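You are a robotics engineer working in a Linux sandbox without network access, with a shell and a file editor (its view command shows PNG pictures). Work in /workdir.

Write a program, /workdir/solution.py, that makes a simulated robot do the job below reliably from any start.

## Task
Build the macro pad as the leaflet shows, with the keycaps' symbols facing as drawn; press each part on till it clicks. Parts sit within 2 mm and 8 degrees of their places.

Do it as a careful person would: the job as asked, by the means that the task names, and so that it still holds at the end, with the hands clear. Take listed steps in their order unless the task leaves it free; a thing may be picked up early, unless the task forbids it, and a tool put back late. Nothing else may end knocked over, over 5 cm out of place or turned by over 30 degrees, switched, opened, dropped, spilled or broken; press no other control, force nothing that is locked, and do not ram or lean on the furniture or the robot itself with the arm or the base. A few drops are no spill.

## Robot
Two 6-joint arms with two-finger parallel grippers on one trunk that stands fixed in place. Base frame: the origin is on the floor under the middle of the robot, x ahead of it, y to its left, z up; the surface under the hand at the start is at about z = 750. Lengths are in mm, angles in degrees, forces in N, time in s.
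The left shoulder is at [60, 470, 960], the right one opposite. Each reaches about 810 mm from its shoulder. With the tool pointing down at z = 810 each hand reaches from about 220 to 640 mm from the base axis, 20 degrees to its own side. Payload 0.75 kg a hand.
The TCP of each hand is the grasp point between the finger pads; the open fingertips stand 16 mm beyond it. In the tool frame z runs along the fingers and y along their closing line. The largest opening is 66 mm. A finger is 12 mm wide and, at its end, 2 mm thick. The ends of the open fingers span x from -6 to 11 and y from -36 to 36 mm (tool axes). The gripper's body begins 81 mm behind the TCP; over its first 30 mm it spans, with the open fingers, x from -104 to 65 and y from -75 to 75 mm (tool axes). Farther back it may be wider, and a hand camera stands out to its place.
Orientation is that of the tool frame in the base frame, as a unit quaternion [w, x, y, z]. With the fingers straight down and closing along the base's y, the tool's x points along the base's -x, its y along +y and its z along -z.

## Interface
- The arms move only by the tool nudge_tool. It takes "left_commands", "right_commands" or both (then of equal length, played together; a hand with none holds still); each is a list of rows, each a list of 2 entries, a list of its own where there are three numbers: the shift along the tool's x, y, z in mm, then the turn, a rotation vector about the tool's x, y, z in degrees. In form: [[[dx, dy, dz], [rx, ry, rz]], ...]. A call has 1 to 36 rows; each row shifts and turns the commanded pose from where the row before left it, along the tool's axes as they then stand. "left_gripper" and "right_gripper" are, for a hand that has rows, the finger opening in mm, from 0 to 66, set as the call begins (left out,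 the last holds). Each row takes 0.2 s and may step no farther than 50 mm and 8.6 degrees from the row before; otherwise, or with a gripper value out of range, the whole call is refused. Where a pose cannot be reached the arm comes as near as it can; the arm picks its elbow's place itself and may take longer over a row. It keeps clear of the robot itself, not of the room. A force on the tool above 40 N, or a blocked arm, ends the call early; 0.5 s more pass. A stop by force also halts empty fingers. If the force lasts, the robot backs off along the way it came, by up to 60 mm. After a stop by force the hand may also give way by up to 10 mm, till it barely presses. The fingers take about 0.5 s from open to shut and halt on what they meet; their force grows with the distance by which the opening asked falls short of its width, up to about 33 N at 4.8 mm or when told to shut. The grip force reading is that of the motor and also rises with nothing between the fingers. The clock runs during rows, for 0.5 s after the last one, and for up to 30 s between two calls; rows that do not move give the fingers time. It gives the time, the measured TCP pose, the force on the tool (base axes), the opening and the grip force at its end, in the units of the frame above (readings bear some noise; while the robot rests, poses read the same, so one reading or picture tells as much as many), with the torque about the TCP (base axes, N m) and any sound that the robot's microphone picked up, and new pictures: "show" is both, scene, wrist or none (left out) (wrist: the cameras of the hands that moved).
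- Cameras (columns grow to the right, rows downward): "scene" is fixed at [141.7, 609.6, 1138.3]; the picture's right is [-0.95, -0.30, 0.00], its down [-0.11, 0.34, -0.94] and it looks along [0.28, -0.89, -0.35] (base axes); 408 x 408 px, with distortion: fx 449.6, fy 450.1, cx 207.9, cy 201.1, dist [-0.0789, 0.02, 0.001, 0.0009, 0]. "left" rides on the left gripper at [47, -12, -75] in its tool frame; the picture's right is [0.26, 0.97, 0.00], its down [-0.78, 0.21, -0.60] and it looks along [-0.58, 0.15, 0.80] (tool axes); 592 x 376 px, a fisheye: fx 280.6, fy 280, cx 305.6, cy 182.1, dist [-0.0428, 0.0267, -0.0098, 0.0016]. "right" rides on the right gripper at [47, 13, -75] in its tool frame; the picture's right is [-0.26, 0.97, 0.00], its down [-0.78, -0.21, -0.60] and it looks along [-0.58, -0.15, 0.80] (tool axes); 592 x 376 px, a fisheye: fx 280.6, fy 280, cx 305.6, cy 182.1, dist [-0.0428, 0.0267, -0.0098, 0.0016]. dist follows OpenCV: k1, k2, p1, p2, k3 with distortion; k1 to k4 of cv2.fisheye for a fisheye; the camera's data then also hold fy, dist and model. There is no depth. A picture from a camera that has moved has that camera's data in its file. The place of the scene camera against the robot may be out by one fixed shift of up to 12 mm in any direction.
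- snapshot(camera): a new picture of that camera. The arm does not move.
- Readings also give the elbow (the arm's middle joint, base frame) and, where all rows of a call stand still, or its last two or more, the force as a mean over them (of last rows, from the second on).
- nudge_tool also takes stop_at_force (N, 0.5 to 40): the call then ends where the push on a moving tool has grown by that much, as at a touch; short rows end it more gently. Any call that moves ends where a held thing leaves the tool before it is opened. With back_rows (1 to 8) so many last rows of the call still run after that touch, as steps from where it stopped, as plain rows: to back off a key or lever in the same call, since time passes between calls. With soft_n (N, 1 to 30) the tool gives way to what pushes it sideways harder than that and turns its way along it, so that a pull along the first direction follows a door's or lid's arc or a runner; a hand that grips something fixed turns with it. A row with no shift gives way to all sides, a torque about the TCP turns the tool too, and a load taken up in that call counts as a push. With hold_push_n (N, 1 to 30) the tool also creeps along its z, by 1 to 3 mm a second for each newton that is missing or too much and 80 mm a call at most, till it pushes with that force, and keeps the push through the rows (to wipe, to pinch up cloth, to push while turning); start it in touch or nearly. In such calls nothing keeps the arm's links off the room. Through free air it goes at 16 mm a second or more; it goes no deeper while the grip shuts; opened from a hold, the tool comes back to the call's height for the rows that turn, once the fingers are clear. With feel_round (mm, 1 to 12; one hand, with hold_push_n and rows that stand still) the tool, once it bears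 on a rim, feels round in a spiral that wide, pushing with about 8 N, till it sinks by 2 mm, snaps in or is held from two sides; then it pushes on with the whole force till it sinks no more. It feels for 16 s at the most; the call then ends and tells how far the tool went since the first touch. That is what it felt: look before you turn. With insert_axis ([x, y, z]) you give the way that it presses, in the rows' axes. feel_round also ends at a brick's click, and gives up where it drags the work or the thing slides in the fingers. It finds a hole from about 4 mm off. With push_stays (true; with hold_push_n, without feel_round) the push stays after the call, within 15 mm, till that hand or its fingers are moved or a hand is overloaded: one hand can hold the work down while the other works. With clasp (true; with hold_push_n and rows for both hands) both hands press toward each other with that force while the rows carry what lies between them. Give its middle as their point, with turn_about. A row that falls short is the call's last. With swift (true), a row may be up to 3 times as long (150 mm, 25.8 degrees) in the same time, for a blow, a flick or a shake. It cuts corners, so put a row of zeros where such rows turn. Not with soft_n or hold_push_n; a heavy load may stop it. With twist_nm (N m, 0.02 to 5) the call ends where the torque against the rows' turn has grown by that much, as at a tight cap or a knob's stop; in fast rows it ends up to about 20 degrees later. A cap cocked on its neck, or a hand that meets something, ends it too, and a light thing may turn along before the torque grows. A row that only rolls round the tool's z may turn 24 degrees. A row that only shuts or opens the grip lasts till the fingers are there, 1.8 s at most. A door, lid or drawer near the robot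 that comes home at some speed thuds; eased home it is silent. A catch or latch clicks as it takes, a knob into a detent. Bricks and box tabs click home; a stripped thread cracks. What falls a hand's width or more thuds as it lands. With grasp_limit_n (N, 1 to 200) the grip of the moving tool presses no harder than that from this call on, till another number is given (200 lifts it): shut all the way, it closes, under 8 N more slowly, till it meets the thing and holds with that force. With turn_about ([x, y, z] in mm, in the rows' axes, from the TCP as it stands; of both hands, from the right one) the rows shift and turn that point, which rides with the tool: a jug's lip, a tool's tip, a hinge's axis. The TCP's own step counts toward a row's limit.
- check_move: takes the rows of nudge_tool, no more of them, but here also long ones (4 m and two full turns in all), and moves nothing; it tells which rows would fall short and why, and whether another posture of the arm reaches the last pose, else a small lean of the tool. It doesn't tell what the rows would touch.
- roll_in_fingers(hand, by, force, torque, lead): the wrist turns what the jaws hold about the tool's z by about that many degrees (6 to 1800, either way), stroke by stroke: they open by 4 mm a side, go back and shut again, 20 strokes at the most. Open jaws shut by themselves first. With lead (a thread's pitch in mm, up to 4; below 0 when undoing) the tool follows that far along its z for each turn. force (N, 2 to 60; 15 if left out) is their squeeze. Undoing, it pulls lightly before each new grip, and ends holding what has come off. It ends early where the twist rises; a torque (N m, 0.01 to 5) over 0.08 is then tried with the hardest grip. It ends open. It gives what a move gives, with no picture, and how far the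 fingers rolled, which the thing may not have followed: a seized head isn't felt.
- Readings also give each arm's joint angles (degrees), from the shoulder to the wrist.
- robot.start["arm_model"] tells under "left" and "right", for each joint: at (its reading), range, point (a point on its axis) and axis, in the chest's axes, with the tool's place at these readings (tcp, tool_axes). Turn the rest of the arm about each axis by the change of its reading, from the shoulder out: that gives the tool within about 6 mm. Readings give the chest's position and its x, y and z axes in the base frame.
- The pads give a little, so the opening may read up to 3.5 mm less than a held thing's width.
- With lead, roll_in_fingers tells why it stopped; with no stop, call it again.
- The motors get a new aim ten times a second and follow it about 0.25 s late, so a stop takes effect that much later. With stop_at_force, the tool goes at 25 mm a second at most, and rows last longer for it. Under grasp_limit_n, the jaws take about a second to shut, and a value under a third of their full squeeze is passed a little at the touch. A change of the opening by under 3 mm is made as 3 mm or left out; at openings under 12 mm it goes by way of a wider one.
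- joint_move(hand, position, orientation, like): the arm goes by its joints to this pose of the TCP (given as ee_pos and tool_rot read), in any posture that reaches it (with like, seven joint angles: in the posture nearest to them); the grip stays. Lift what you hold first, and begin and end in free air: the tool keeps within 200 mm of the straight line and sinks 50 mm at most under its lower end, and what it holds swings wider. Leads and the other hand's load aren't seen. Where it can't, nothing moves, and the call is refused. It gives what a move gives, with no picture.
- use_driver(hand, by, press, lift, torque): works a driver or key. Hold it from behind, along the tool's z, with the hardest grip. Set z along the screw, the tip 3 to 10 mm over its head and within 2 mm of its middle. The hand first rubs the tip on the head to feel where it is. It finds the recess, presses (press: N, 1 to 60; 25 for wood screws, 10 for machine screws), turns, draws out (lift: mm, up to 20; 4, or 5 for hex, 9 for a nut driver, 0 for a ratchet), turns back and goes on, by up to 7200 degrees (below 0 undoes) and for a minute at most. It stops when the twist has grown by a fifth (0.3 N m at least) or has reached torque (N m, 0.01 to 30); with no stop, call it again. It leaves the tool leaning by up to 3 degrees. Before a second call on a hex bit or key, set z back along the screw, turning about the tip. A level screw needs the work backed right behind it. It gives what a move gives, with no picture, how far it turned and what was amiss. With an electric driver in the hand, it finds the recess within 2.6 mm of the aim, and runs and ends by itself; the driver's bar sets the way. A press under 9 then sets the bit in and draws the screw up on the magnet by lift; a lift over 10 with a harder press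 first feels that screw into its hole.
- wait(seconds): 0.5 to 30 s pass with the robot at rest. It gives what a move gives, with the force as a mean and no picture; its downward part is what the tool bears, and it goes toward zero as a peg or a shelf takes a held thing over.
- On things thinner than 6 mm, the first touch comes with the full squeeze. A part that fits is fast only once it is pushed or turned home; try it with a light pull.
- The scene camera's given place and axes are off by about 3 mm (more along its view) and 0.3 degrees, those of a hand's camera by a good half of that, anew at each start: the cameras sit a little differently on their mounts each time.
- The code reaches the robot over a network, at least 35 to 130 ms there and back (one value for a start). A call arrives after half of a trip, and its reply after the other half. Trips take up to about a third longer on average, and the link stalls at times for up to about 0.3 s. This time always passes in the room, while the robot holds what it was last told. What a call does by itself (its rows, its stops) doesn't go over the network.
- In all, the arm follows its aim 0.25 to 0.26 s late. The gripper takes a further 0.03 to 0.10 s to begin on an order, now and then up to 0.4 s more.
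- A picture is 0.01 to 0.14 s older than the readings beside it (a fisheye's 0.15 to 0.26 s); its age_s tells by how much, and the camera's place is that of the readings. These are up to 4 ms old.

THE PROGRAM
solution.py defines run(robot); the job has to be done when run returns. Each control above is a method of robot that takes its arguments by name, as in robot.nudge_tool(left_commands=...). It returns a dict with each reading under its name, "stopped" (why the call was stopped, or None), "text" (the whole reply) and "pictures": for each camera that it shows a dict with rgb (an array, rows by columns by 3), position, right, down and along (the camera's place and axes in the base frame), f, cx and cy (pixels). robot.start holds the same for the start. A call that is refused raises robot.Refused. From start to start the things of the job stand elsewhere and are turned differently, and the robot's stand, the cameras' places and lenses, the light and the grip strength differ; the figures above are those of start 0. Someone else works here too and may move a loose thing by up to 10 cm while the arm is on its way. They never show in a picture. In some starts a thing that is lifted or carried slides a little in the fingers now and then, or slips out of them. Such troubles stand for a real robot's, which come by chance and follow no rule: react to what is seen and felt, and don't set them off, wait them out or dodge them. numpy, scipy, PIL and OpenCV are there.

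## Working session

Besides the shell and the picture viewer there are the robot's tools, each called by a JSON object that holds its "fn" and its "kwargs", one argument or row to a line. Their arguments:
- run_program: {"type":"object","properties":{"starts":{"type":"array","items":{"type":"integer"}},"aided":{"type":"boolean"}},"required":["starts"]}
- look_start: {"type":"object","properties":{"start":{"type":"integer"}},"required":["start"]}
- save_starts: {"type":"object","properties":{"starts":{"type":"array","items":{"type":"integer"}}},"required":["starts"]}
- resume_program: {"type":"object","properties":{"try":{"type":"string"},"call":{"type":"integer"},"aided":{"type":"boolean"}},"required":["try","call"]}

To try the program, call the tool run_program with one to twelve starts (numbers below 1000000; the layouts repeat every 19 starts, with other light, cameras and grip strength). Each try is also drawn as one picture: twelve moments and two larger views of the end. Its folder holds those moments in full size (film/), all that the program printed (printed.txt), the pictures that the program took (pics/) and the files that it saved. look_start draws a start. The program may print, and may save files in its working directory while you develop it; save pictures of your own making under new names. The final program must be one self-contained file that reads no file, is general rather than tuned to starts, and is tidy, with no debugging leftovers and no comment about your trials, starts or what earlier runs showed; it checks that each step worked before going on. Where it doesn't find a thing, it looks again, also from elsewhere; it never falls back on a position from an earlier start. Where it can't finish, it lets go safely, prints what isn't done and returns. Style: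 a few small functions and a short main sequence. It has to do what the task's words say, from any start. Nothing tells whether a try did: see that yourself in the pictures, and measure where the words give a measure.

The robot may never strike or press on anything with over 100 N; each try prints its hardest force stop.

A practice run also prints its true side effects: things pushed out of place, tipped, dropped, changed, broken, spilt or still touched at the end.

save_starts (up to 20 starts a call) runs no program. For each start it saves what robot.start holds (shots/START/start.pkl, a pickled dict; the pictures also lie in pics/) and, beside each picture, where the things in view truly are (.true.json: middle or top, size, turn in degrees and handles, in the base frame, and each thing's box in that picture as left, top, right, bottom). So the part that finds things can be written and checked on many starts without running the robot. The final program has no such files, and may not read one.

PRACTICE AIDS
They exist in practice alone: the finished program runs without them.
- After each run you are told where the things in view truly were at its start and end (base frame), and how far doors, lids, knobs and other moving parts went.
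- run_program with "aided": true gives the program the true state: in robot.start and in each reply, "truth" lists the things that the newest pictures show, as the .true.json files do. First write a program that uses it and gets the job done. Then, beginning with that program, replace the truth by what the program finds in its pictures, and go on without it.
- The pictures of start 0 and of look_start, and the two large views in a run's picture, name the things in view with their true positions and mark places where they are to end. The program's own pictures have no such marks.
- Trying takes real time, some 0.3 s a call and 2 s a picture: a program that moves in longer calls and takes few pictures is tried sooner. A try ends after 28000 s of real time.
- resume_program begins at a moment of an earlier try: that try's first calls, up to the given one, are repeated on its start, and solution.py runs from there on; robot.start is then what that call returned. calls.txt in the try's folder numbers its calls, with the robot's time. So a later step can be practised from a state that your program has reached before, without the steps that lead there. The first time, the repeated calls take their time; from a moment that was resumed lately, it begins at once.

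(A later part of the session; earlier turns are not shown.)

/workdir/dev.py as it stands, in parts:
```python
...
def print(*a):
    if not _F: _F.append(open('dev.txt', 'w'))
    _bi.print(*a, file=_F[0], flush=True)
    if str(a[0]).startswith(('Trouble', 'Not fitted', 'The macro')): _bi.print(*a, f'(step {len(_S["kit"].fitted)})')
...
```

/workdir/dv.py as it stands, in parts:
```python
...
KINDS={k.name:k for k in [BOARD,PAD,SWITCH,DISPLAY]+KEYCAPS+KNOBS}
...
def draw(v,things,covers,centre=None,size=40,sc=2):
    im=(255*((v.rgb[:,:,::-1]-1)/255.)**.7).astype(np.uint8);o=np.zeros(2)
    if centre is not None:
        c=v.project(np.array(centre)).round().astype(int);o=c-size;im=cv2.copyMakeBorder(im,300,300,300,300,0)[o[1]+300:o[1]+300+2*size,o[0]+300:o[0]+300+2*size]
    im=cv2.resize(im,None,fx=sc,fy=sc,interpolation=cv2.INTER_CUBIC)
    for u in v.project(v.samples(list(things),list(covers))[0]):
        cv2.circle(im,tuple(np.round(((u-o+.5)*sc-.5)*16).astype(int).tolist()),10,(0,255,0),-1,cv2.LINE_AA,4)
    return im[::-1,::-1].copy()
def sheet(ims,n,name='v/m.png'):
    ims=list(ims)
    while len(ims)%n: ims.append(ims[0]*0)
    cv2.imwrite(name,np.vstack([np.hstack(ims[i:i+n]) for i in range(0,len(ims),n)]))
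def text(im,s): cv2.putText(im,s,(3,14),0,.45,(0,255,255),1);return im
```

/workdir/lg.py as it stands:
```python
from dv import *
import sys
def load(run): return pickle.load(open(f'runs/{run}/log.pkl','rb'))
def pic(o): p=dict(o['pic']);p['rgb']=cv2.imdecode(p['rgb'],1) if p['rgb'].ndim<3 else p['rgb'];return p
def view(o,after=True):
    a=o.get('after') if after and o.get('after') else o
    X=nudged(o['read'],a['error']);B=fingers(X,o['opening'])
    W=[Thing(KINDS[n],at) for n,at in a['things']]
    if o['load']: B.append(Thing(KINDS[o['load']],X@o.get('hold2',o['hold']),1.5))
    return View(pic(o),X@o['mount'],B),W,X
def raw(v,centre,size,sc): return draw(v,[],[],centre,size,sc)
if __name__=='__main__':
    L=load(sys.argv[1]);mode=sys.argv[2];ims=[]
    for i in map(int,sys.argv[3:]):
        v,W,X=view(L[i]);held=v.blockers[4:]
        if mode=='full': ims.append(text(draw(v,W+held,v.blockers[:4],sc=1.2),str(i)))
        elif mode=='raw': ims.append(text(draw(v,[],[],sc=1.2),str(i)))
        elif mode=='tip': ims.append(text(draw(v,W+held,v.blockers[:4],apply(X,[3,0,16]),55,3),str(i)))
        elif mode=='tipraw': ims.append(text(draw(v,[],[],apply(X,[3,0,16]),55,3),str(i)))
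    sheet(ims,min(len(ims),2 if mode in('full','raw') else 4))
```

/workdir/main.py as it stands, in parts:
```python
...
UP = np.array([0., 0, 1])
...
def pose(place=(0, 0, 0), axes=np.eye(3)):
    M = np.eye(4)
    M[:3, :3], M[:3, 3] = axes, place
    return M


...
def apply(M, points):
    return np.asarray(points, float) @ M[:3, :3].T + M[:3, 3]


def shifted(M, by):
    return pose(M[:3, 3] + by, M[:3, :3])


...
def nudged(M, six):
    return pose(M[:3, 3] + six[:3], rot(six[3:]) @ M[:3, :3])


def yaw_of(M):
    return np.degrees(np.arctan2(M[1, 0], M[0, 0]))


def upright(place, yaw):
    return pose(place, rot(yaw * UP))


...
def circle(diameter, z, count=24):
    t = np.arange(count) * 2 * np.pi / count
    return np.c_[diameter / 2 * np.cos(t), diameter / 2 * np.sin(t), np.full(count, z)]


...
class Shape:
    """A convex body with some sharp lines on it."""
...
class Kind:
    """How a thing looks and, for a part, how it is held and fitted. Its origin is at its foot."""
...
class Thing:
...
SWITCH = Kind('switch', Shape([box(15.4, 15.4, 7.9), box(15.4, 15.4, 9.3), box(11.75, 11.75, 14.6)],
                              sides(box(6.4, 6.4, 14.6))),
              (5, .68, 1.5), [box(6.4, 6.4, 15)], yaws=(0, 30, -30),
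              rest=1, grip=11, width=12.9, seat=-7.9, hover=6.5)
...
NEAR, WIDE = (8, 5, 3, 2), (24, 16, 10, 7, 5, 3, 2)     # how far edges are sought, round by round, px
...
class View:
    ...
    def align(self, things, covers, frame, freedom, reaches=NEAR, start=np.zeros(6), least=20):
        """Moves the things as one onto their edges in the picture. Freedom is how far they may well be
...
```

```bash
cd /workdir && sed -n 1,150p runs/027_start27/dev.txt | grep -v "sight#\|settle\|TEXT stopped" | cut -c1-190
```

```text
  mount right 0.91
  mount left 0.71
  mount left 0.9
SURVEY [('pad', 394, -38, -1), ('board', 374, -37, 0), ('blue ke', 325, -150, 0), ('green k', 444, -249, 0), ('large k', 312, 168, -1), ('switch', 435, 72, 0), ('white k', 385, -151, -1), ('
===== 0 display [42.  23.5] c38 [(514, 'right'), (536, 'left')]
  look#16 c41 t=83 [0.86, 0.81] err [ 2.9 -2.5 -4.5 -1.3  2.4 -1. ] display [296.3 -16.6 757.2] -0.6 tip [ 1.   2.  73.2]
  look#17 c43 t=85 [0.88, 0.76] err [ 2.4 -1.  -3.8 -1.   2.3 -0.9] display [296.3 -16.6 757.2] -0.5 tip [ 0.1  7.1 30.8]
  look#18 c49 t=90 [0.84, 0.66] err [ 2.2 -0.6 -3.  -1.   2.4 -0.9] display [296.3 -16.5 757.2] -0.3 tip [-0.3  3.  12.4]
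  GRIP right 15.6 33.2 moved [ 0.3 -0.4 -0.8] (11.5, 3, 'fast') tip [-0.09  3.01 12.44] key switch [375.0, 70.0, 768.0] yaw -90.0 tilt 0
  look#19 c54 t=98 [0.91, 1.0] err [ 2.  -2.4 -3.  -1.   2.4 -0.7] pad [394.2 -37.7 775. ] -0.6 tip 
     hold 0.74 [-3.  -2.8 54.1 -7.5  3.8  0.8] tip [ 0.3  3.1 11.1] open 15.6 key switch [435.0, 70.0, 768.0] yaw -90.0 tilt 0
  look#20 c56 t=100 [0.9, 1.0] err [ 1.6 -2.5 -2.8 -0.9  2.2 -0.7] pad [394.1 -37.7 775. ] -0.6 tip 
     hold 0.7 [-1.2 -0.3 21.7 -4.6  4.1  0.8] tip [ 0.5  3.  11.4] open 15.6 key switch [435.0, 70.0, 768.0] yaw -90.0 tilt 0
  look#21 c67 t=109 [0.9, 0.99] err [ 2.  -2.3 -2.6 -0.6  2.3 -0.7] pad [394.1 -37.7 775. ] -0.6 tip 
     hold 0.74 [-0.   0.1  8.4 -5.9  5.2  1.3] tip [ 0.6  3.  11.4] open 15.6 key switch [435.0, 70.0, 768.0] yaw -90.0 tilt 0
   TEXT the right tool went since the first touch: [-0.7, 0.3, -5.1]
  PUSH c68 display feel [-0.5  1.   0.5 -4.   5.   1.4] [-6.2, -5.4, 2.9] 15.9 dt 5.0 clicked False
  PUSH c69 display 20 [ 0.   1.7 -0.4 -3.5  5.2  1.7] [2.1, 2.0, 2.0] 15.9 dt 2.3 clicked False
Trouble: the display did not click
  GRIP right 15.9 32.9 moved [0.3 0.3 0.5] (11.5, 3, 'fast') tip [ 0.56  3.   11.35] key switch [435.0, 71.0, 768.0] yaw -90.0 tilt 0
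SURVEY [('pad', 394, -37, -1), ('board', 374, -36, 0), ('large k', 312, 169, -1), ('switch', 376, 74, -1), ('small k', 311, 113, -1), ('orange ', 445, -150, -1), ('blue ke', 325, -149, -1), 
  look#40 c116 t=200 [0.92, 1.0] err [ 1.7 -2.2 -3.6 -0.9  2.3 -0.8] pad [394.  -37.2 774.8] -0.8 tip 
     hold 0.76 [  3.1  -6.4  55.9 -13.    2.9  -0.3] tip [ 0.4  4.8 10.2] open 15.9 key switch [435.0, 71.0, 768.0] yaw -90.0 tilt 0
  look#41 c118 t=202 [0.89, 1.0] err [ 2.  -2.  -3.2 -0.9  2.3 -0.9] pad [394.  -37.2 774.8] -0.8 tip 
     hold 0.76 [ 1.4  0.5 23.6 -8.2  3.2  0.4] tip [ 0.5  4.9 10.4] open 15.6 key switch [435.0, 71.0, 768.0] yaw -90.0 tilt 0
  look#42 c122 t=206 [0.91, 0.99] err [ 1.8 -2.  -3.1 -0.7  2.3 -0.8] pad [394.  -37.2 774.8] -0.8 tip 
     hold 0.77 [-0.4 -0.2 10.  -8.9  3.5  0.6] tip [ 0.5  5.  10.1] open 15.6 key switch [435.0, 71.0, 768.0] yaw -90.0 tilt 0
   TEXT the right tool went since the first touch: [-0.6, -0.4, -4.9]
  PUSH c123 display feel [-0.1 -0.8  0.8 -7.   2.5 -1.6] [-5.1, -4.8, 13.7] 15.9 dt 17.5 clicked False
   TEXT heard: snap
  PUSH c124 display 20 [-0.  -0.3 -0.1 -6.5  3.  -1.4] [-2.7, -2.0, 3.0] 15.9 dt 2.2 clicked True
===== 1 small knob [ 22 -47] c126 [(524, 'right'), (534, 'right'), (552, 'left'), (570, 'left')]
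  look#43 c128 t=232 [0.55, 0.75] err [ 7.5 -3.2 -6.5 -1.2  1.9 -1.4] small knob [310.1 116.  757. ] -1.1 tip [ 8.3 -3.2 72.7]
  look#44 c130 t=234 [0.74, 0.84] err [ 8.  -4.6 -7.1 -1.9  1.6 -1.9] small knob [310.3 114.3 757. ] -1.1 tip [ 6.   2.9 22.8]
  look#45 c149 t=249 [0.73, 0.83] err [ 7.3 -4.5 -7.8 -1.6  0.2 -2. ] small knob [310.6 114.5 757. ] -1.1 tip [0.4 2.9 5.9]
  look#46 c155 t=254 [0.78, 0.78] err [ 7.3 -4.5 -7.6 -2.   0.1 -2.2] small knob [310.6 114.6 757. ] -1.0 tip [0.8 3.1 6. ]
  GRIP right 18.5 32.7 moved [0.3 0.  0.1] (6, 3, 'fast') tip [0.85 3.07 5.98] key switch [375.0, 106.0, 768.0] yaw -90.0 tilt 0
  look#47 c159 t=261 [0.25, 0.24] err [ 7.3 -4.5 -7.6 -2.   0.1 -2.2] pad [394.  -37.2 774.8] -0.8 tip 
Trouble: the pad is not where it was
  GRIP right 18.5 33.1 moved [-0.1  0.1  0.2] (6, 3, 'fast') tip [0.85 3.07 5.98] white keycap [387.0, -153.0, 764.0] yaw -90.0 tilt 0
SURVEY [('pad', 395, -37, -1), ('board', 374, -37, 0), ('switch', 376, 73, 0), ('switch', 436, 73, 0), ('orange ', 446, -150, 0), ('blue ke', 326, -150, 0), ('switch', 437, 178, 2), ('white 
  look#59 c187 t=307 [0.91, 0.9] err [ 1.5 -1.2 -3.4 -0.3  2.7 -0.8] pad [394.7 -37.3 775.7] -0.8 tip 
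     hold 0.87 [-0.3 -2.7 40.8 -1.5 -0.4  0.1] tip [0.8 4.1 5.1] open 18.5 white keycap [387.0, -153.0, 764.0] yaw -90.0 tilt 0
  look#60 c189 t=310 [0.9, 0.89] err [ 1.4 -0.8 -3.2 -0.3  2.8 -0.8] pad [394.7 -37.3 775.7] -0.8 tip 
     hold 0.85 [ 3.5  1.8 30.1 -2.6 -2.3  0. ] tip [0.7 4.5 4.8] open 18.5 orange keycap [447.0, -153.0, 764.0] yaw -90.0 tilt 0
  look#61 c203 t=321 [0.92, 0.93] err [ 1.4 -0.2 -2.7 -0.2  2.8 -0.8] pad [394.7 -37.3 775.7] -0.9 tip 
     hold 0.93 [ 0.   0.4 13.4 -1.8 -2.2  0.3] tip [0.6 4.4 4.6] open 18.5 white keycap [387.0, -153.0, 764.0] yaw -90.0 tilt 0
   TEXT the right tool went since the first touch: [4.4, 5.7, -19.1]
  PUSH c204 small knob feel [ 4.8  7.2 -7.7  0.2 -2.5  2.4] [-2.8, -1.4, 0.8] 15.3 dt 4.3 clicked False
  PUSH c205 small knob 20 [ 5.3  7.6 -7.8  0.5 -2.6  2.5] [-1.6, -1.2, 0.9] 15.3 dt 1.8 clicked False
Trouble: the small knob did not click
  GRIP right 15.3 33.6 moved [0.2 0.2 0.4] (6, 3, 'fast') tip [0.6  4.43 4.57] orange keycap [447.0, -153.0, 764.0] yaw -90.0 tilt 0
PUT BACK
  PUSH c214 small knob 6 [-105.6  198.9  -20.    -2.    -1.7    0.9] [-1.7, -1.9, -1.0] 15.3 dt 1.7 clicked False
SURVEY [('pad', 393, -40, -3), ('board', 374, -38, -1), ('red key', 385, -249, 0), ('green k', 445, -249, 0), ('small k', 315, 101, 0), ('large k', 312, 168, 0), ('switch', 376, 73, -1), ('s
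===== 1 small knob [ 22 -47] c236 [(515, 'right'), (524, 'right'), (554, 'left'), (573, 'left')]
   TEXT right hand out of reach, approached as far as the arm can: row 14 (row 14: joint 6 at its end (1 is at the shoulder); short by 9.0 mm and 1.0 degrees)
  look#70 c238 t=383 [0.25, 0.59] err [-0.8  1.4  0.3  0.7  2.8 -0.7] small knob [310.  104.7 757.3] -0.2 tip [ 8.  -9.7 80.7]
  look#71 c240 t=386 [0.4, 0.42] err [-0.8  1.4  0.3  0.7  2.8 -0.7] small knob [310.  104.7 757.3] -0.2 tip [ 7.7 -4.6 28.6]
Trouble: the small knob is not where it was
SKIP
SURVEY [('pad', 393, -39, -3), ('board', 375, -37, -1), ('blue ke', 326, -150, 0), ('teal ke', 446, -200, -1), ('orange ', 446, -151, -1), ('large k', 313, 169, -1), ('switch', 436, 73, 0), 
===== 1 large knob [-29 -47] c258 [(524, 'left'), (541, 'left'), (577, 'right'), (584, 'right')]
  look#79 c260 t=422 [0.82, 0.88] err [ 0.5  3.4 -1.3 -0.4 -2.  -0. ] large knob [313.4 168.8 757.2] -0.5 tip [-1.5 -2.8 72. ]
  look#80 c262 t=425 [0.73, 0.08] err [-0.5  5.5 -2.2  0.  -1.4 -0.1] large knob [313.4 168.8 757.2] -0.5 tip [ 1.8 -5.2 24.3]
Trouble: the large knob is not where it was
SURVEY [('pad', 393, -40, -3), ('board', 374, -38, -1), ('red key', 385, -249, -1), ('blue ke', 325, -150, -1), ('teal ke', 446, -200, -1), ('green k', 445, -249, -1), ('large k', 300, 142, 
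===== 1 large knob [-29 -47] c285 [(524, 'left'), (540, 'left'), (547, 'right'), (554, 'right')]
  look#89 c287 t=470 [0.86, 0.88] err [-0.3  1.9  0.2 -0.5 -1.8  0. ] large knob [300.4 141.7 757.2] -0.7 tip [-1.  -2.7 73.9]
  look#90 c289 t=473 [0.82, 0.83] err [-1.2  4.7 -2.6  0.  -1.8  0. ] large knob [300.5 141.7 757.2] -0.4 tip [ 0.5 -4.4 22. ]
  look#91 c312 t=491 [0.82, 0.86] err [-2.   5.2 -3.3  0.3 -2.1 -0. ] large knob [300.6 141.7 757.2] 0.2 tip [ 1.3 -3.8  6. ]
  GRIP left 28.3 33.1 moved [-0.8  0.5 -0.5] (6, 3, 'fast') tip [ 1.28 -3.78  5.99] key switch [375.0, 141.0, 768.0] yaw -90.0 tilt 0
  look#92 c316 t=498 [0.34, 0.5] err [-2.   5.2 -3.3  0.3 -2.1 -0. ] pad [393.1 -39.5 775. ] -2.6 tip 
Trouble: the pad is not where it was
  GRIP left 28.3 32.8 moved [ 0.  -0.3  0.1] (6, 3, 'fast') tip [ 1.28 -3.78  5.99] white keycap [387.0, -153.0, 764.0] yaw -90.0 tilt 0
PUT BACK
```

```bash
cd /workdir && python t23.py '027_*' knob; python t23.py '027_*' display; python lg.py 027_start27 full 47 92 61 80
```

```text
19 1 sma Gr18.5(6,3,f) z5.3 h0.9 piv-2 rol1 y3.4 z3.9 [piv-1 rol-2 y3.4 z3.1] Pfe:-4.6,7sT
19 2 lar Gr28.4(6,3,f) z6.3 h1.0 piv1 rol-2 y2.4 z6.4 [piv3 rol-1 y2.2 z6.4] Pfe:-7.1,11sT
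25 0 sma Gr18.4(6,3,f) z5.7 h0.9 piv0 rol0 y2.7 z3.1 [piv1 rol-0 y2.9 z2.3] Pfe:-3.6,6sT
25 1 lar Gr28.4(6,3,s) z5.4 h1.0 piv2 rol-2 y1.4 z5.7 [piv4 rol-0 y1.2 z5.8] Pfe:-6.6,5sT
26 15 sma Gl18.5(6,3,f) z6.0 h0.7 piv-0 rol1 y-3.3 z5.1 [piv-2 rol0 y-3.5 z3.9] Pfe:3.2,10sT
26 16 lar Gl28.5(6,3,s) z5.7 h0.8 piv0 rol-0 y-2.8 z4.5 [piv1 rol-4 y-3. z4.] Pfe:4.9,4sF P20:4.9,2sF !id not click Gl28.1(6,3,s) z4.0 [piv-1 rol-8 y-5.2 z2.9] Pfe:-5.6,9sT
27 1 sma Gr18.5(6,3,f) z6.0 !where it was Gr18.5(6,3,f) z6.0 h0.9 piv-2 rol-0 y4.1 z5.1 [piv-2 rol-2 y4.4 z4.6] Pfe:-7.7,4sF P20:-7.8,2sF !id not click Gr15.3(6,3,f) z4.6 P6:-20.,2sF
27 1 sma !where it was
27 1 lar !where it was
27 1 lar Gl28.3(6,3,f) z6.0 !where it was Gl28.3(6,3,f) z6.0 P6:-20.9,1sF
27 1 lar Gl28.6(6,3,s) z6.2 h0.7 piv-5 rol1 y-1.6 z6.5 [piv-4 rol-2 y-2.3 z3.9] Pfe:-5.9,6sT
32 14 sma Gr18.2(6,3,f) z6.6 h0.7 piv1 rol0 y2.1 z4.1 [piv5 rol1 y1.7 z2.6] Pfe:-4.4,13sF P20:-4.1,2sF !id not click Gr17.5(6,3,f) z2.5 [piv1 rol-2 y3.9 z0.5] Pfe:-2.5,19sF P20:-2.4,2sF !id not click Gr17.5(6,3,f) z0.5 P6:-22.7,2s
32 14 sma Gr18.2(6,3,s) z5.0 h0.9 piv4 rol0 y2.1 z2.3 [piv-4 rol-2 y3.3 z3.3] Pfe:-4.2,8sF P20:-4.3,3sF P20:-3.7,2sF !id not click P6:-25.3,2sF !FORCE !FORCE
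35 1 sma !where it was
35 1 sma Gl18.7(6,3,s) z5.3 h0.8 piv-1 rol2 y-2.6 z5.1 [piv-1 rol0 y-2.7 z3.3] Pfe:-5.1,8sT
35 2 lar Gl28.6(6,3,f) z6.8 h0.8 piv-1 rol2 y-2.4 z5.3 [piv-1 rol-2 y-2.4 z4.8] Pfe:1.3,12sT
19 0 dis Gr16.0(11.5,3,f) z11.0 h0.8 piv8 rol1 y1.9 z8.4 [piv-1 rol4 y2.4 z9.1] Pfe:1.,18sF P20:-0.2,2sT
25 0 dis Gr16.0(11.5,3,s) z10.7 h0.7 piv-2 rol2 y3.6 z10.4 [piv3 rol3 y3.5 z10.1] Pfe:4.3,18sF P20:1.5,3sF !id not click Gr16.0(11.5,3,s) z10.1 [piv-18 rol4 y6.1 z7.8] Pfe:6.,18sF P20:5.7,2sF !id not click Gr16.0(11.5,3,s) z7.8 P6
25 0 dis Gr16.0(11.5,3,f) z11.8 h0.7 piv2 rol3 y3.7 z10.6 [piv3 rol3 y3.7 z10.4] Pfe:4.,18sF P20:4.,2sF !id not click P6:-11.9,2sF
26 14 dis Gl15.9(11.5,3,f) z11.4 h0.7 piv-8 rol4 y-3.3 z10.4 [piv-9 rol7 y-3.2 z10.2] Pfe:0.1,18sF P20:-1.,2sT
27 0 dis Gr15.6(11.5,3,f) z12.4 h0.7 piv-8 rol4 y3.1 z11.1 [piv-6 rol5 y3. z11.4] Pfe:0.5,5sF P20:-0.4,2sF !id not click Gr15.9(11.5,3,f) z11.3 [piv-9 rol4 y5. z10.1] Pfe:0.8,18sF P20:-0.1,2sT
32 13 dis Gl15.6(11.5,3,s) z11.9 h0.7 piv5 rol2 y-3.9 z12.2 [piv6 rol4 y-3.9 z11.9] Pfe:-0.3,8sT
35 0 dis !where it was
35 0 dis !where it was
35 0 dis Gl15.8(11.5,3,f) z11.4 h0.7 piv-1 rol-1 y-0.9 z6.8 [piv-7 rol-4 y-0.3 z4.5] Pfe:7.5,3sT
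```

View /workdir/v/m.png

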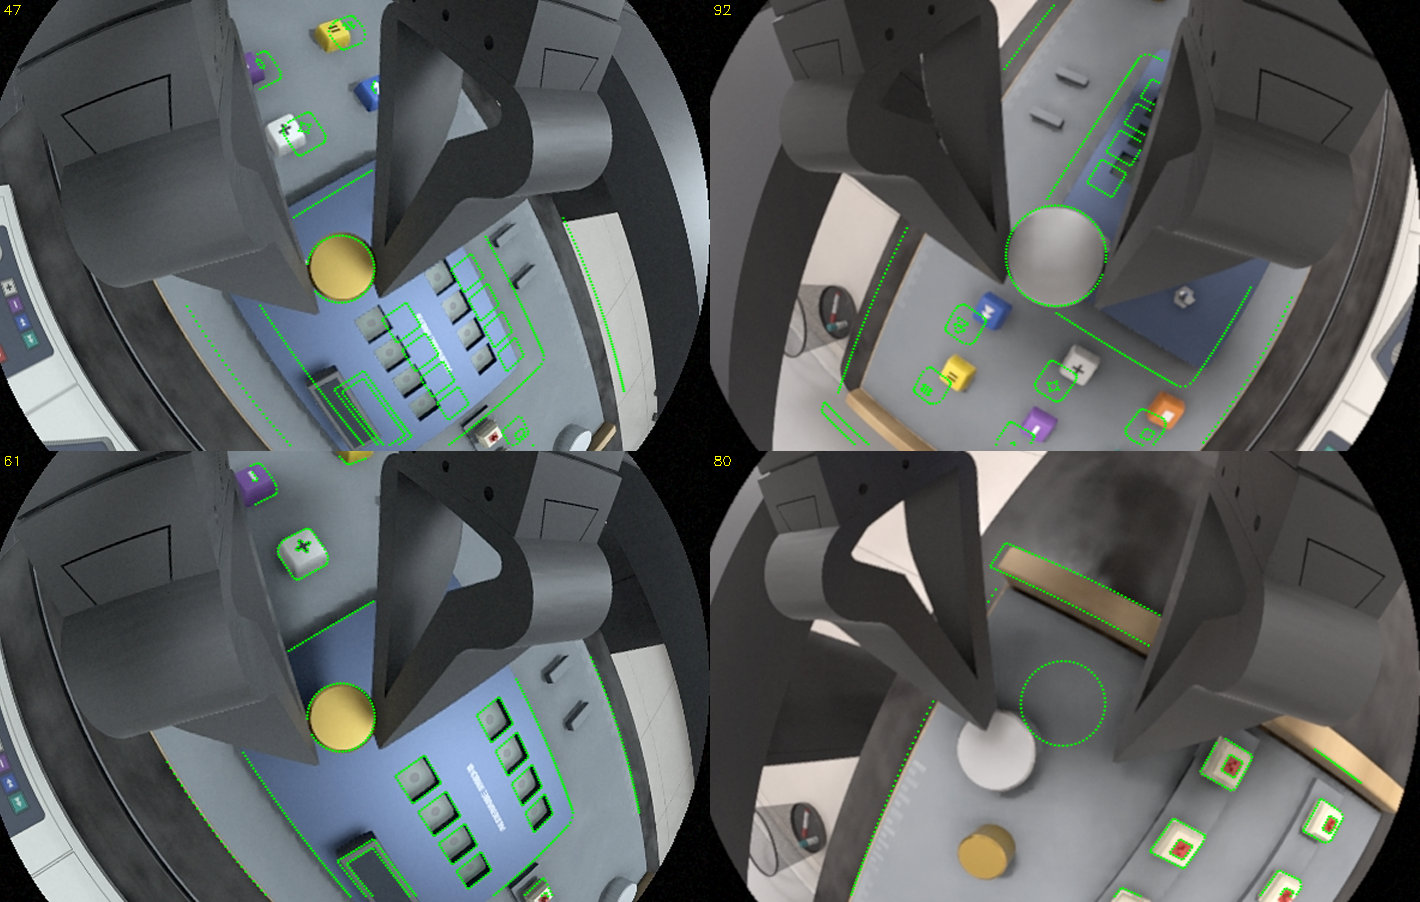

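```bash
cd /workdir && python t23.py '027_*' switch | cut -c1-150 | awk '{$3="";print}' | sed 's/ h[01]\.[0-9]//'; grep -n "PAST\|past" main_v1.py | head
```

```text
19 3  Gl12.7(10.5,3,s) z10.9 piv-0 rol-0 y-5.2 z11.8 [piv0 rol0 y-5.2 z11.7] Pfe:-0.4,13sF P20:-1.,3sF !id not click Gl13.0(10.5,3,s) z11.7 !L
19 3  Gl12.9(11.5,4.5,f) z11.1 piv-8 rol-1 y-4.9 z11.4 [piv-9 rol-1 y-4.6 z9.3] Pfe:0.2,4sT
19 4  Gl12.9(11.5,3,s) z11.6 piv-10 rol-0 y-3.2 z12.4 [piv-10 rol-2 y-3.2 z12.4] Pfe:-3.,5sT
19 5  Gl13.2(10.5,3,s) z10.4 piv-4 rol-1 y-1.4 z10.8 [piv-6 rol-2 y-1.2 z8.8] Pfe:1.,5sT
19 6  Gl12.9(11.5,4.5,s) z11.6 piv-10 rol-3 y-3.8 z12.3 [piv-11 rol-3 y-3.8 z12.4] Pfe:-2.8,5sT
19 7  Gl13.0(10.5,4.5,f) z10.0 piv-10 rol-2 y-3.9 z11.5 [piv-11 rol-1 y-4. z12.2] Pfe:-3.3,3sT
19 8  Gl14.6(10.5,4.5,s) z10.6 Gl12.9(10.5,4.5,s) z10.5 piv-10 rol-2 y-3.5 z10.7 [piv-14 rol-0 y-4. z13.8] Pfe:-4.7,9sT
19 9  Gl13.0(10.5,4.5,f) z10.3 piv-10 rol-2 y-3.9 z11.6 [piv-11 rol-0 y-3.9 z11.7] Pfe:-2.4,6sT !as not found !as not found !as not found
20 0  Gl14.0(10.5,4.5,s) z9.7 Gl12.9(10.5,4.5,s) z10.7 piv-8 rol-2 y-4.6 z11.6 [piv-2 rol-1 y-4.4 z9.8] Pfe:1.4,4sT
20 1  Gl12.6(11.5,3,f) z11.0 piv-6 rol1 y-3.1 z11.6 [piv-8 rol1 y-2.9 z10.2] Pfe:-0.3,5sT
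20 2  Gl12.6(10.5,3,s) z10.9 piv-8 rol-1 y-4.7 z12.1 [piv-9 rol-0 y-4.6 z11.6] Pfe:-2.1,4sT
20 3  Gl12.9(11.5,4.5,s) z11.8 piv-5 rol-0 y-3.8 z11.4 [piv-7 rol-1 y-3.5 z9.4] Pfe:0.4,5sT
20 4  Gl12.9(11.5,3,f) z11.9 piv-5 rol0 y-3.6 z11.7 [piv-6 rol-2 y-3.5 z10.4] Pfe:-0.1,5sT
20 5  Gl12.9(10.5,4.5,f) z9.9 piv-7 rol-2 y-4.9 z10.7 [piv-10 rol-2 y-4.3 z8.2] Pfe:1.2,3sT
20 6  Gl12.9(11.5,3,f) z11.9 piv-10 rol-2 y-3.5 z13. [piv-12 rol-1 y-3.6 z13.7] Pfe:-4.1,15sT
20 7  Gl13.2(10.5,3,f) z9.8 piv-10 rol-4 y-2.7 z11.4 [piv-10 rol-2 y-2.6 z11.1] Pfe:-1.1,8sT
22 0  Gl13.0(10.5,3,s) z10.2 piv-0 rol-3 y-2.5 z10.7 [piv-2 rol-4 y-2.5 z9.6] Pfe:4.7,17sF P1:5.2,1sF !id not click Gl13.2(10.5,3,s) z9.6 [piv
22 1  Gl13.0(10.5,3,s) z10.3 piv-0 rol-4 y-2.3 z10.1 [piv1 rol-5 y-2.3 z8.8] Pfe:0.9,5sT
22 2  Gl12.8(11.5,4.5,s) z11.2 piv-8 rol-3 y-4.3 z11.9 [piv-10 rol-1 y-4.1 z10.8] Pfe:-1.2,5sT
22 3  Gl12.8(10.5,4.5,f) z10.7 piv-14 rol-2 y-4.5 z9.8 [piv-3 rol1 y-4.9 z11.6] Pfe:-1.6,6sF P20:-1.2,2sF !id not click Gl13.0(10.5,4.5,f) z11
22 3  Gl12.8(11.5,4.5,f) z11.3 !LEFT P6:-16.7,2sF
22 3  Gl12.8(11.5,4.5,s) z11.8 piv-9 rol-1 y-5.4 z12.4 [piv-9 rol0 y-5.5 z12.4] Pfe:-3.8,9sT
22 4  Gl12.8(10.5,3,s) z10.7 piv-6 rol-1 y-3.3 z11. [piv-9 rol-1 y-3. z9.2] Pfe:0.5,5sT
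22 5  Gl12.8(11.5,3,s) z11.7 piv-10 rol-3 y-3.5 z12.3 [piv-11 rol1 y-3.7 z12.9] Pfe:-4.1,14sT !as not found !as not found !as not found
25 2  Gl12.9(10.5,4.5,f) z9.7 piv-6 rol-0 y-4.5 z10.2 [piv-7 rol-0 y-4.3 z8.4] Pfe:0.8,13sF P20:1.,2sF !id not click Gl13.1(10.5,4.5,f) z8.4 [
25 2  Gl12.8(11.5,4.5,f) z11.4 piv-5 rol0 y-3.6 z11.6 [piv-2 rol1 y-3.5 z10.] Pfe:-0.6,5sT
25 3  Gl12.8(11.5,3,f) z11.7 piv-11 rol-7 y-3.6 z12.4 [piv-11 rol-2 y-3.2 z10.6] Pfe:-1.3,5sT
25 4  Gl12.9(10.5,4.5,s) z10.3 piv-7 rol-3 y-4.7 z11.5 [piv-8 rol-0 y-4.5 z10.4] Pfe:-1.5,5sT
25 5  Gl13.8(10.5,3,f) z10.1 Gl12.8(10.5,3,f) z12.1 piv-9 rol-2 y-3.3 z12.1 [piv-11 rol-3 y-3. z10.4] Pfe:-1.1,5sT
25 6  Gl12.9(11.5,3,s) z10.7 piv-7 rol-1 y-3.2 z11.2 [piv-8 rol-0 y-2.9 z9.5] Pfe:-0.8,12sT
25 7  Gl12.8(11.5,4.5,f) z11.6 !LEFT Gl0.0(11.5,4.5,f) z11.6
25 7  Gl12.8(10.5,4.5,f) z11.4 piv-12 rol-2 y-4.5 z12.4 [piv-14 rol-0 y-4.7 z13.5] Pfe:-5.,5sT
25 8  Gl12.9(10.5,4.5,s) z9.7 piv-11 rol-1 y-5. z11. [piv-11 rol-1 y-5. z11.3] Pfe:-2.1,7sT !as not found !as not found !as not found
26 0  Gl12.9(10.5,3,f) z10.3 piv2 rol-1 y-3.1 z10.7 [piv-0 rol-1 y-3. z10.1] Pfe:0.2,4sT
26 1  Gl12.9(10.5,3,s) z10.4 piv-3 rol-1 y-2.5 z11. [piv-4 rol0 y-2.4 z10.6] Pfe:0.,5sT
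26 2  Gl12.6(11.5,3,f) z11.4 piv-3 rol0 y-2.9 z11.7 [piv-5 rol-1 y-2.7 z11.5] Pfe:-0.2,4sT
26 3  Gl12.9(10.5,3,s) z10.2 piv1 rol-0 y-2.2 z10.2 [piv-0 rol0 y-2.2 z9.] Pfe:0.4,5sT
26 4  Gl12.9(10.5,4.5,s) z10.1 piv-5 rol-2 y-5.1 z10.9 [piv-8 rol-2 y-5.2 z11.7] Pfe:-1.2,3sT
26 5  Gl12.6(11.5,3,f) z11.4 piv-6 rol-1 y-3.6 z11.7 [piv-9 rol-1 y-3.4 z10.6] Pfe:0.8,3sT
26 6  Gl12.9(10.5,3,f) z10.5 piv-7 rol-2 y-2.9 z11.2 [piv-10 rol-2 y-2.7 z10.4] Pfe:0.6,7sT
26 7  Gl12.9(10.5,4.5,s) z9.7 piv-8 rol-3 y-3.8 z10.1 [piv-10 rol-1 y-3.4 z8.4] Pfe:1.5,4sT
27 2  Gl12.7(10.5,3,s) z10.9 piv-5 rol-1 y-2.7 z11.3 [piv-4 rol-1 y-2.6 z9.6] Pfe:0.6,7sT
27 3  Gl12.7(11.5,3,f) z12.1 piv-5 rol0 y-3. z12.1 [piv-3 rol1 y-3. z10.9] Pfe:-0.3,7sT
27 4  Gl13.0(11.5,3,f) z11.1 piv-3 rol-1 y-2.7 z10.6 [piv-4 rol-1 y-2.5 z8.9] Pfe:1.,4sT
27 5  Gl12.7(11.5,4.5,f) z11.6 piv-13 rol-1 y-3.1 z9.9 [piv-10 rol-1 y-3. z8.7] Pfe:2.5,4sT
27 6  Gl13.8(10.5,4.5,f) z9.9 Gl12.7(10.5,4.5,f) z11.4 piv-18 rol-1 y-4.3 z10.6 [piv-25 rol-3 y-3. z8.4] Pfe:1.1,3sT
27 7  Gl14.6(11.5,4.5,s) z10.5 Gl12.7(11.5,4.5,s) z11.8 piv-6 rol-2 y-4.9 z12.5 [piv-5 rol-2 y-4.9 z12.1] Pfe:-1.4,3sT
27 8  Gl12.7(10.5,3,f) z10.9 piv-10 rol-2 y-2.8 z12.2 [piv-10 rol-2 y-2.8 z11.9] Pfe:-0.7,8sT
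27 9  Gl12.7(11.5,3,f) z11.5 piv-10 rol-2 y-3.6 z10.5 [piv-12 rol-2 y-3.2 z8.6] Pfe:3.,3sT
32 0  !LEFT
32 0  Gl12.5(11.5,3,f) z11.2 piv-2 rol-0 y-2.7 z11.9 [piv-1 rol-0 y-2.7 z10.3] Pfe:0.,6sT
32 1  Gl11.8(11.5,3,f) z11.2 Gl12.5(11.5,3,f) z10.6 piv1 rol-0 y-2.5 z10.9 [piv-2 rol0 y-2.4 z11.1] Pfe:-0.2,6sT
32 2  Gl12.9(11.5,4.5,s) z11.7 piv-2 rol0 y-4.5 z11.9 [piv-3 rol1 y-4.4 z11.3] Pfe:-1.,8sT
32 3  Gl12.9(10.5,4.5,f) z10.8 piv-2 rol-1 y-4.9 z11.1 [piv-3 rol-1 y-4.9 z10.] Pfe:-0.5,6sT
32 4  Gl12.9(11.5,4.5,s) z10.6 piv1 rol-2 y-4.1 z11.2 [piv0 rol-0 y-4. z9.] Pfe:0.2,6sT
32 5  Gl12.5(10.5,3,f) z11.4 piv-8 rol-1 y-3.7 z12.7 [piv-10 rol-2 y-3.6 z12.1] Pfe:-1.1,8sT
32 6  Gl12.9(10.5,4.5,f) z10.3 piv-8 rol-1 y-4.1 z11.2 [piv-9 rol-1 y-3.9 z10.] Pfe:-0.3,7sT
35 3  Gl13.9(10.5,3,s) z10.1 Gl13.0(10.5,3,s) z10.6 piv-3 rol1 y-2.4 z11.5 [piv-2 rol0 y-2.5 z11.2] Pfe:0.4,3sT
35 4  Gl13.2(10.5,3,s) z10.6 piv-1 rol-1 y-3.4 z9.8 [piv-3 rol1 y-3.1 z8.9] Pfe:1.1,4sT
35 5  Gl13.0(11.5,4.5,s) z11.2 piv1 rol-2 y-4.9 z11.4 [piv-0 rol2 y-4.7 z9.9] Pfe:0.5,6sT
35 6  Gl12.8(10.5,3,f) z10.9 piv2 rol0 y-2.7 z10.7 [piv-0 rol0 y-2.5 z10.6] Pfe:-0.6,4sT
35 7  Gl13.0(10.5,3,f) z11.2 piv0 rol2 y-3. z10.9 [piv-1 rol2 y-3. z9.5] Pfe:0.4,3sT
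35 8  Gl12.8(11.5,4.5,f) z11.7 !LEFT Gl0.0(11.5,4.5,f) z11.7
35 8  Gl12.8(11.5,3,s) z11.2 piv-12 rol-0 y-3.2 z10.2 [piv-13 rol-2 y-2.8 z8.6] Pfe:3.4,6sT
35 9  Gl12.8(11.5,4.5,s) z11.7 piv-0 rol-7 y-6. z13.6 [piv-1 rol-9 y-6. z13.2] Pfe:-0.4,3sT !as not found !as not found
35 10  !where it was
672:    """The tool's pose that holds a part at this pose, with the lower corner of the tips past its middle."""
673:    past = slant[:, 0] * [1, 1, 0]
674:    return at @ pose(kind.grip * UP + 3 * past / norm(past) - slant @ TIP, slant)
```

```bash
cd /workdir && cat > t29.py <<'E'
from lg import *
L=load('027_start26');ims=[]
idx=[i for i,o in enumerate(L) if o['fitted'] in(5,7) and not o['load'] and 'after' in o]
print(idx)
for i in [idx[0],idx[1],idx[-2],idx[-1]]:
    v,W,X=view(L[i])
    im=draw(v,[],[],apply(X,[3,0,16]),150,3).astype(float);im=np.clip((im-im.mean())*1.8+128,0,255).astype(np.uint8)
    ims.append(text(im,str(i)))
sheet(ims,2)
E
python t29.py
```

```text
[39, 40, 41, 51, 52, 53]
```

View /workdir/v/m.png

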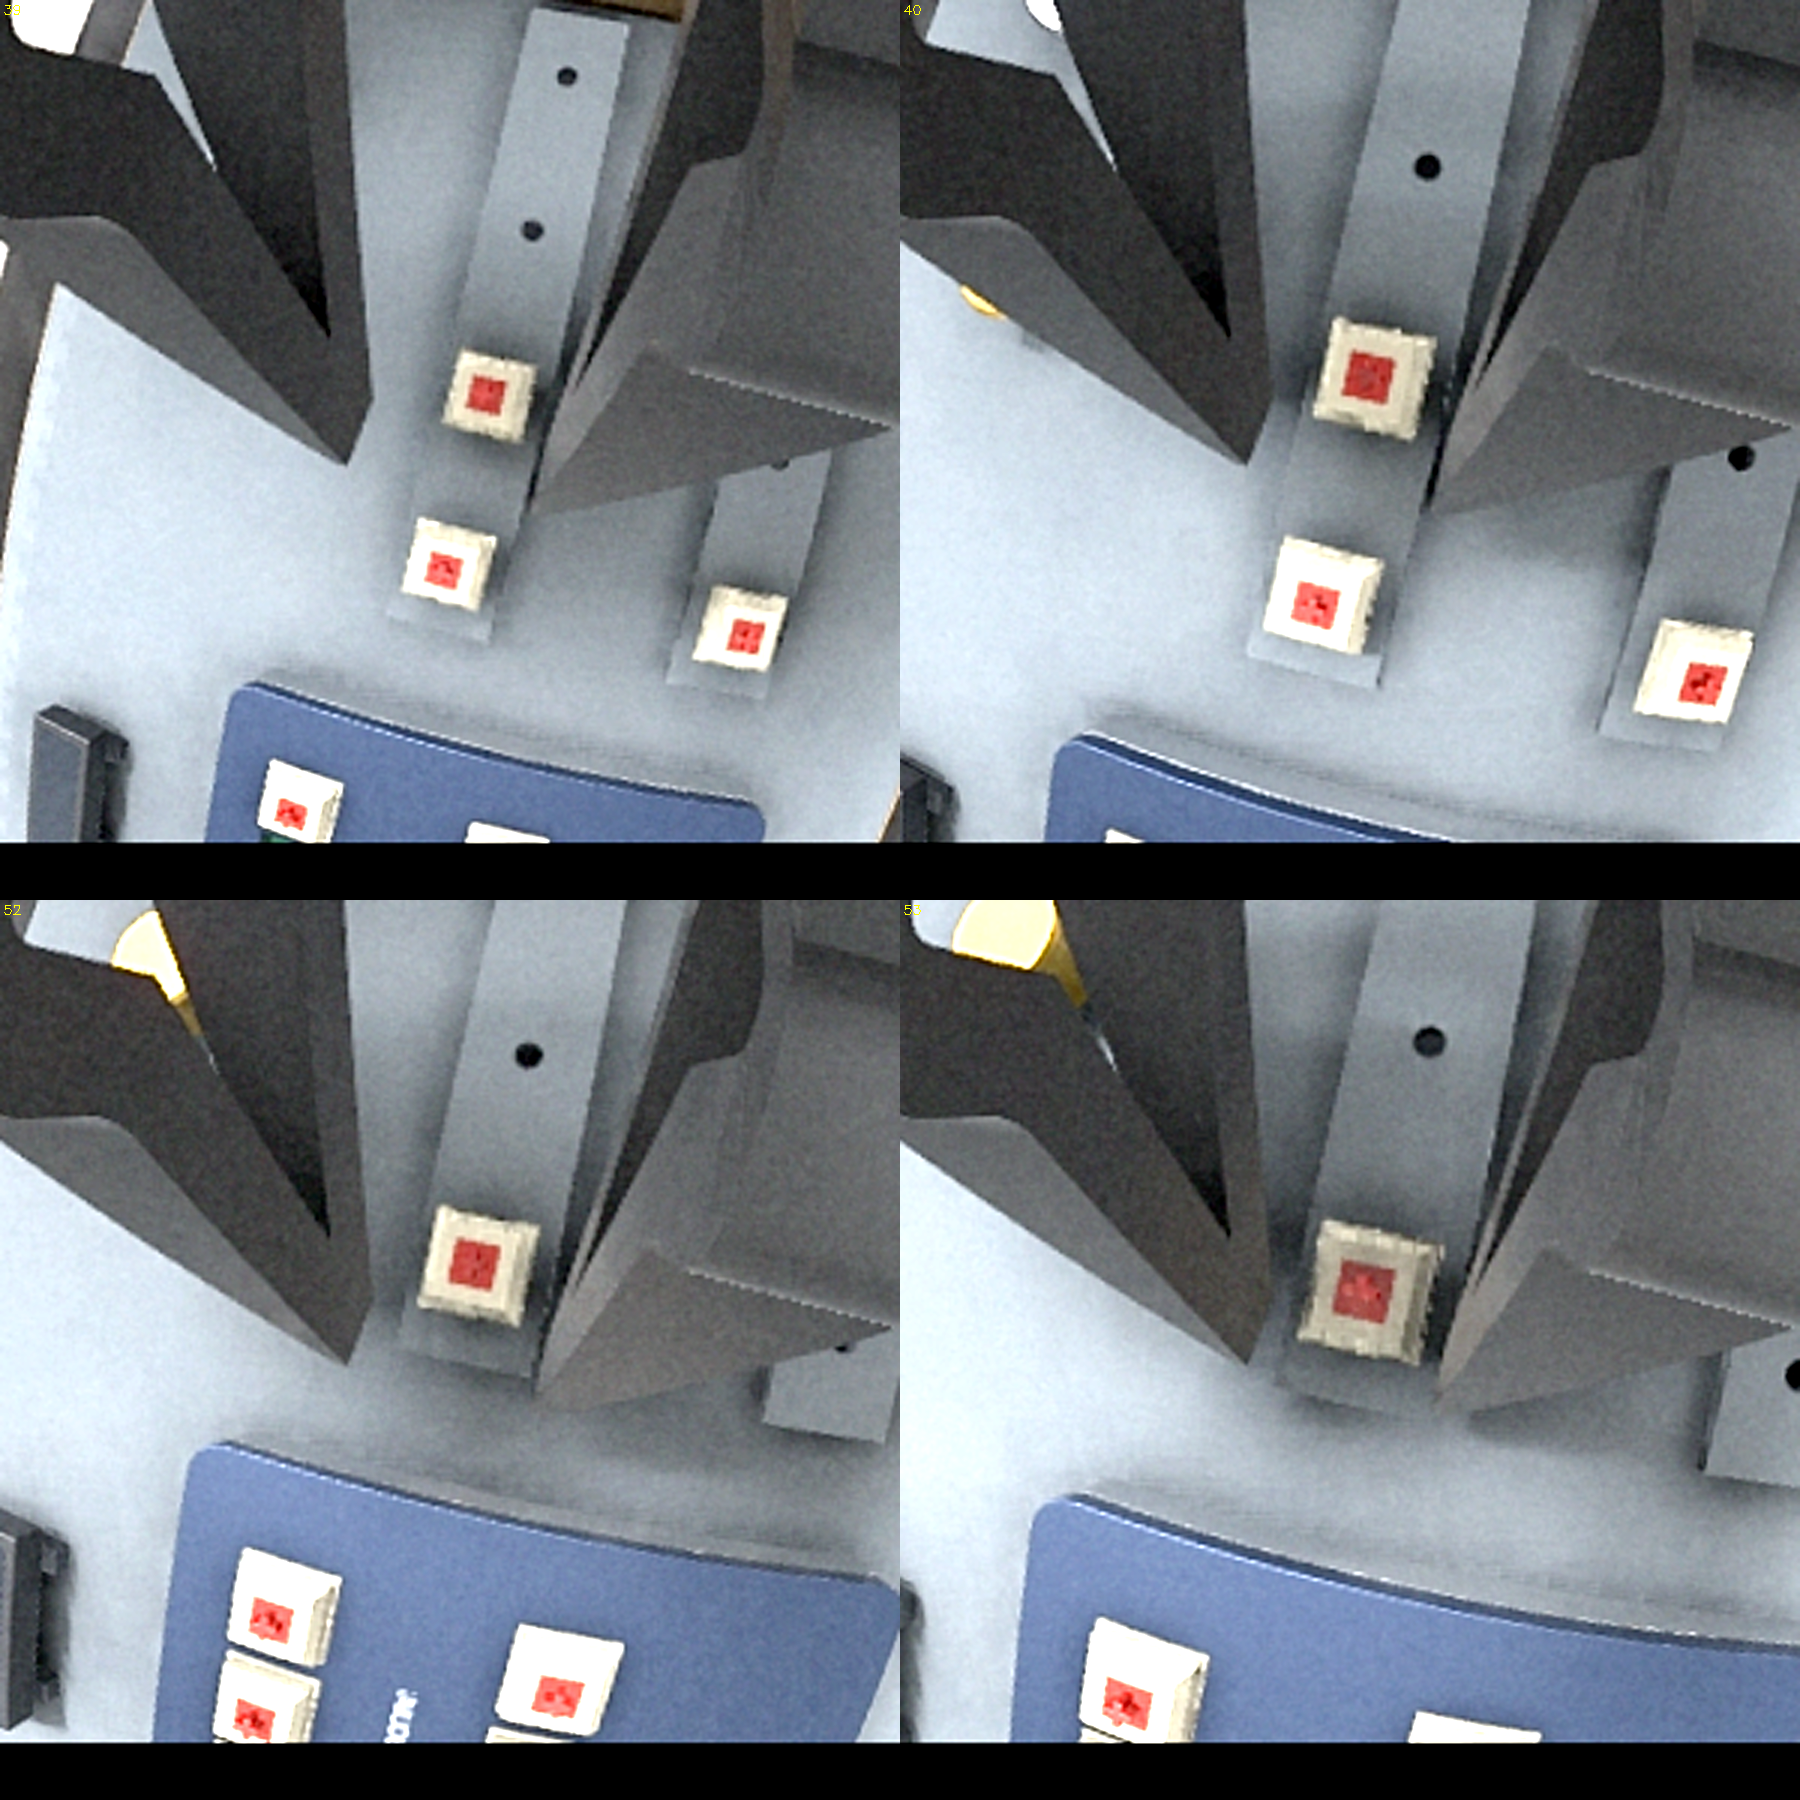

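```bash
cd /workdir && cat > t30.py <<'E'
import glob,re,numpy as np,cv2
P=[]
for f in sorted(glob.glob('runs/02[4567]_*/dev.txt')):
    side=None;at=None
    for l in open(f):
        if l.startswith('====='):
            m=re.search(r"'(left|right)'",l);side=m and m[1]
        m=re.search(r'look#.*\] (.*?) \[(.*?)\] ',l)
        if m: at=np.array(m[2].split(),float);kind=m[1]
        m=re.search(r'settle (\d+) \[(.*?)\] lag \[(.*?)\]',l)
        if m and side and kind!='board':
            lag=np.array(m[3].split(),float);o=at[:2]-[60,470 if side=='left' else -470];r=np.linalg.norm(o);o/=r
            P.append((side=='left',lag[:2]@o,lag[0]*-o[1]+lag[1]*o[0],lag[2],r,kind=='pad',int(m[1])))
P=np.array(P);im=np.full((600,1200,3),255,np.uint8)
for k in(0,1):
    cv2.line(im,(600*k+300,0),(600*k+300,600),(0,0,0));cv2.line(im,(0,240),(1200,240),(0,0,0))
    for g in range(-15,16,5): cv2.line(im,(600*k+300+20*g,235),(600*k+300+20*g,245),(0,0,0));cv2.line(im,(600*k+295,240-20*g),(600*k+305,240-20*g),(0,0,0))
for p in P: cv2.circle(im,(int(600*p[0]+300+20*p[1]),int(240-20*p[3])),2,(255,0,0) if p[5] else (0,0,255),-1)
cv2.imwrite('v/m.png',im);print(np.percentile(P[:,6],[25,50,75,90]),P[:,6].mean(),len(P))
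E
python t30.py
```

```text
[ 4.   10.   18.75 22.  ] 11.248888888888889 450
```

View /workdir/v/m.png

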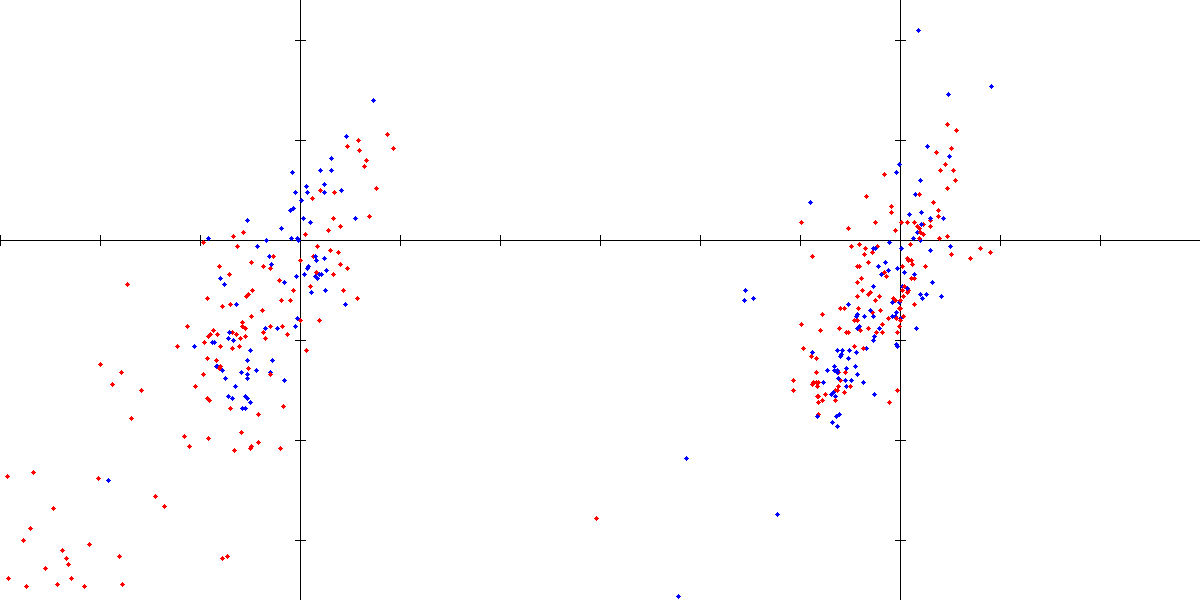

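```bash
cd /workdir && cat > t31.py <<'E'
from lg import *
import collections
D=[]
for f in sorted(glob.glob('runs/027_*/log.pkl')):
    L=pickle.load(open(f,'rb'))
    for i,o in enumerate(L):
        if not o['load'] or 'after' not in o or 'hold2' not in o: continue
        X=nudged(o['read'],o['after']['error']);pad=o['after']['things'][0][1]
        T=[t for t in o['truth'] or [] if o['load'].split()[0] in t['name'] and t['centre'][2]>778]
        if not T: continue
        t=max(T,key=lambda t:t['centre'][2]);k=KINDS[o['load']];h=9 if k is SWITCH else 5.85
        v,W,X=view(o);P=X@o['hold2'];eye=v.at[:3,3];c=apply(P,h*UP)
        zt=t['centre'][2]-775.8+pad[2,3];d=(c-eye)*(zt-c[2])/(c-eye)[2]
        D.append((o['load'],v,shifted(P,d)))
def test(D,mk):
    R=collections.defaultdict(list)
    for n,v,P in D:
        k=mk(KINDS[n]);part=Thing(k,P);pinch=pose(apply(P,4*UP),upright(0,yaw_of(P))[:3,:3])
        m,move=v.align([part],v.blockers[:4],pinch,(1,1.5,3,6,4,2),NEAR,least=8)
        R[n[:3]].append(((apply(move@P,8*UP)-apply(P,8*UP))[2],m))
    print(' '.join(f"{n}:{np.median([a for a,_ in r]):.1f}±{np.std([a for a,_ in r]):.1f}/{np.mean([b for _,b in r]):.2f}" for n,r in sorted(R.items())))
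if __name__=='__main__':
    test(D,lambda k:k)
    test(D,lambda k:Kind('',Shape([k.shape.solid])))
    test(D,lambda k:Kind('',Shape([k.shape.solid],k.shape.lines,False)))
E
python t31.py
```

```text
blu:-3.0±0.8/0.91 gre:-3.1±2.2/0.88 ora:-3.4±1.1/0.94 pur:-2.5±1.2/0.92 red:-3.9±1.2/0.95 swi:0.0±1.5/0.94 tea:-4.5±1.8/0.85 whi:-1.0±0.9/0.91 yel:-3.7±2.1/0.96
blu:-2.6±0.8/0.91 gre:-2.9±2.1/0.86 ora:-3.7±1.3/0.92 pur:-2.4±1.2/0.91 red:-3.6±1.2/0.95 swi:-0.1±1.8/0.92 tea:-4.3±1.9/0.85 whi:-0.8±0.9/0.85 yel:-3.6±1.6/0.97
blu:-2.2±0.5/0.97 gre:-1.4±0.6/0.94 ora:-1.2±0.8/1.00 pur:-0.6±0.4/1.00 red:-0.3±0.4/1.00 swi:0.4±0.6/1.00 tea:-2.6±1.2/0.95 whi:0.8±0.6/1.00 yel:-1.5±0.3/0.98
```

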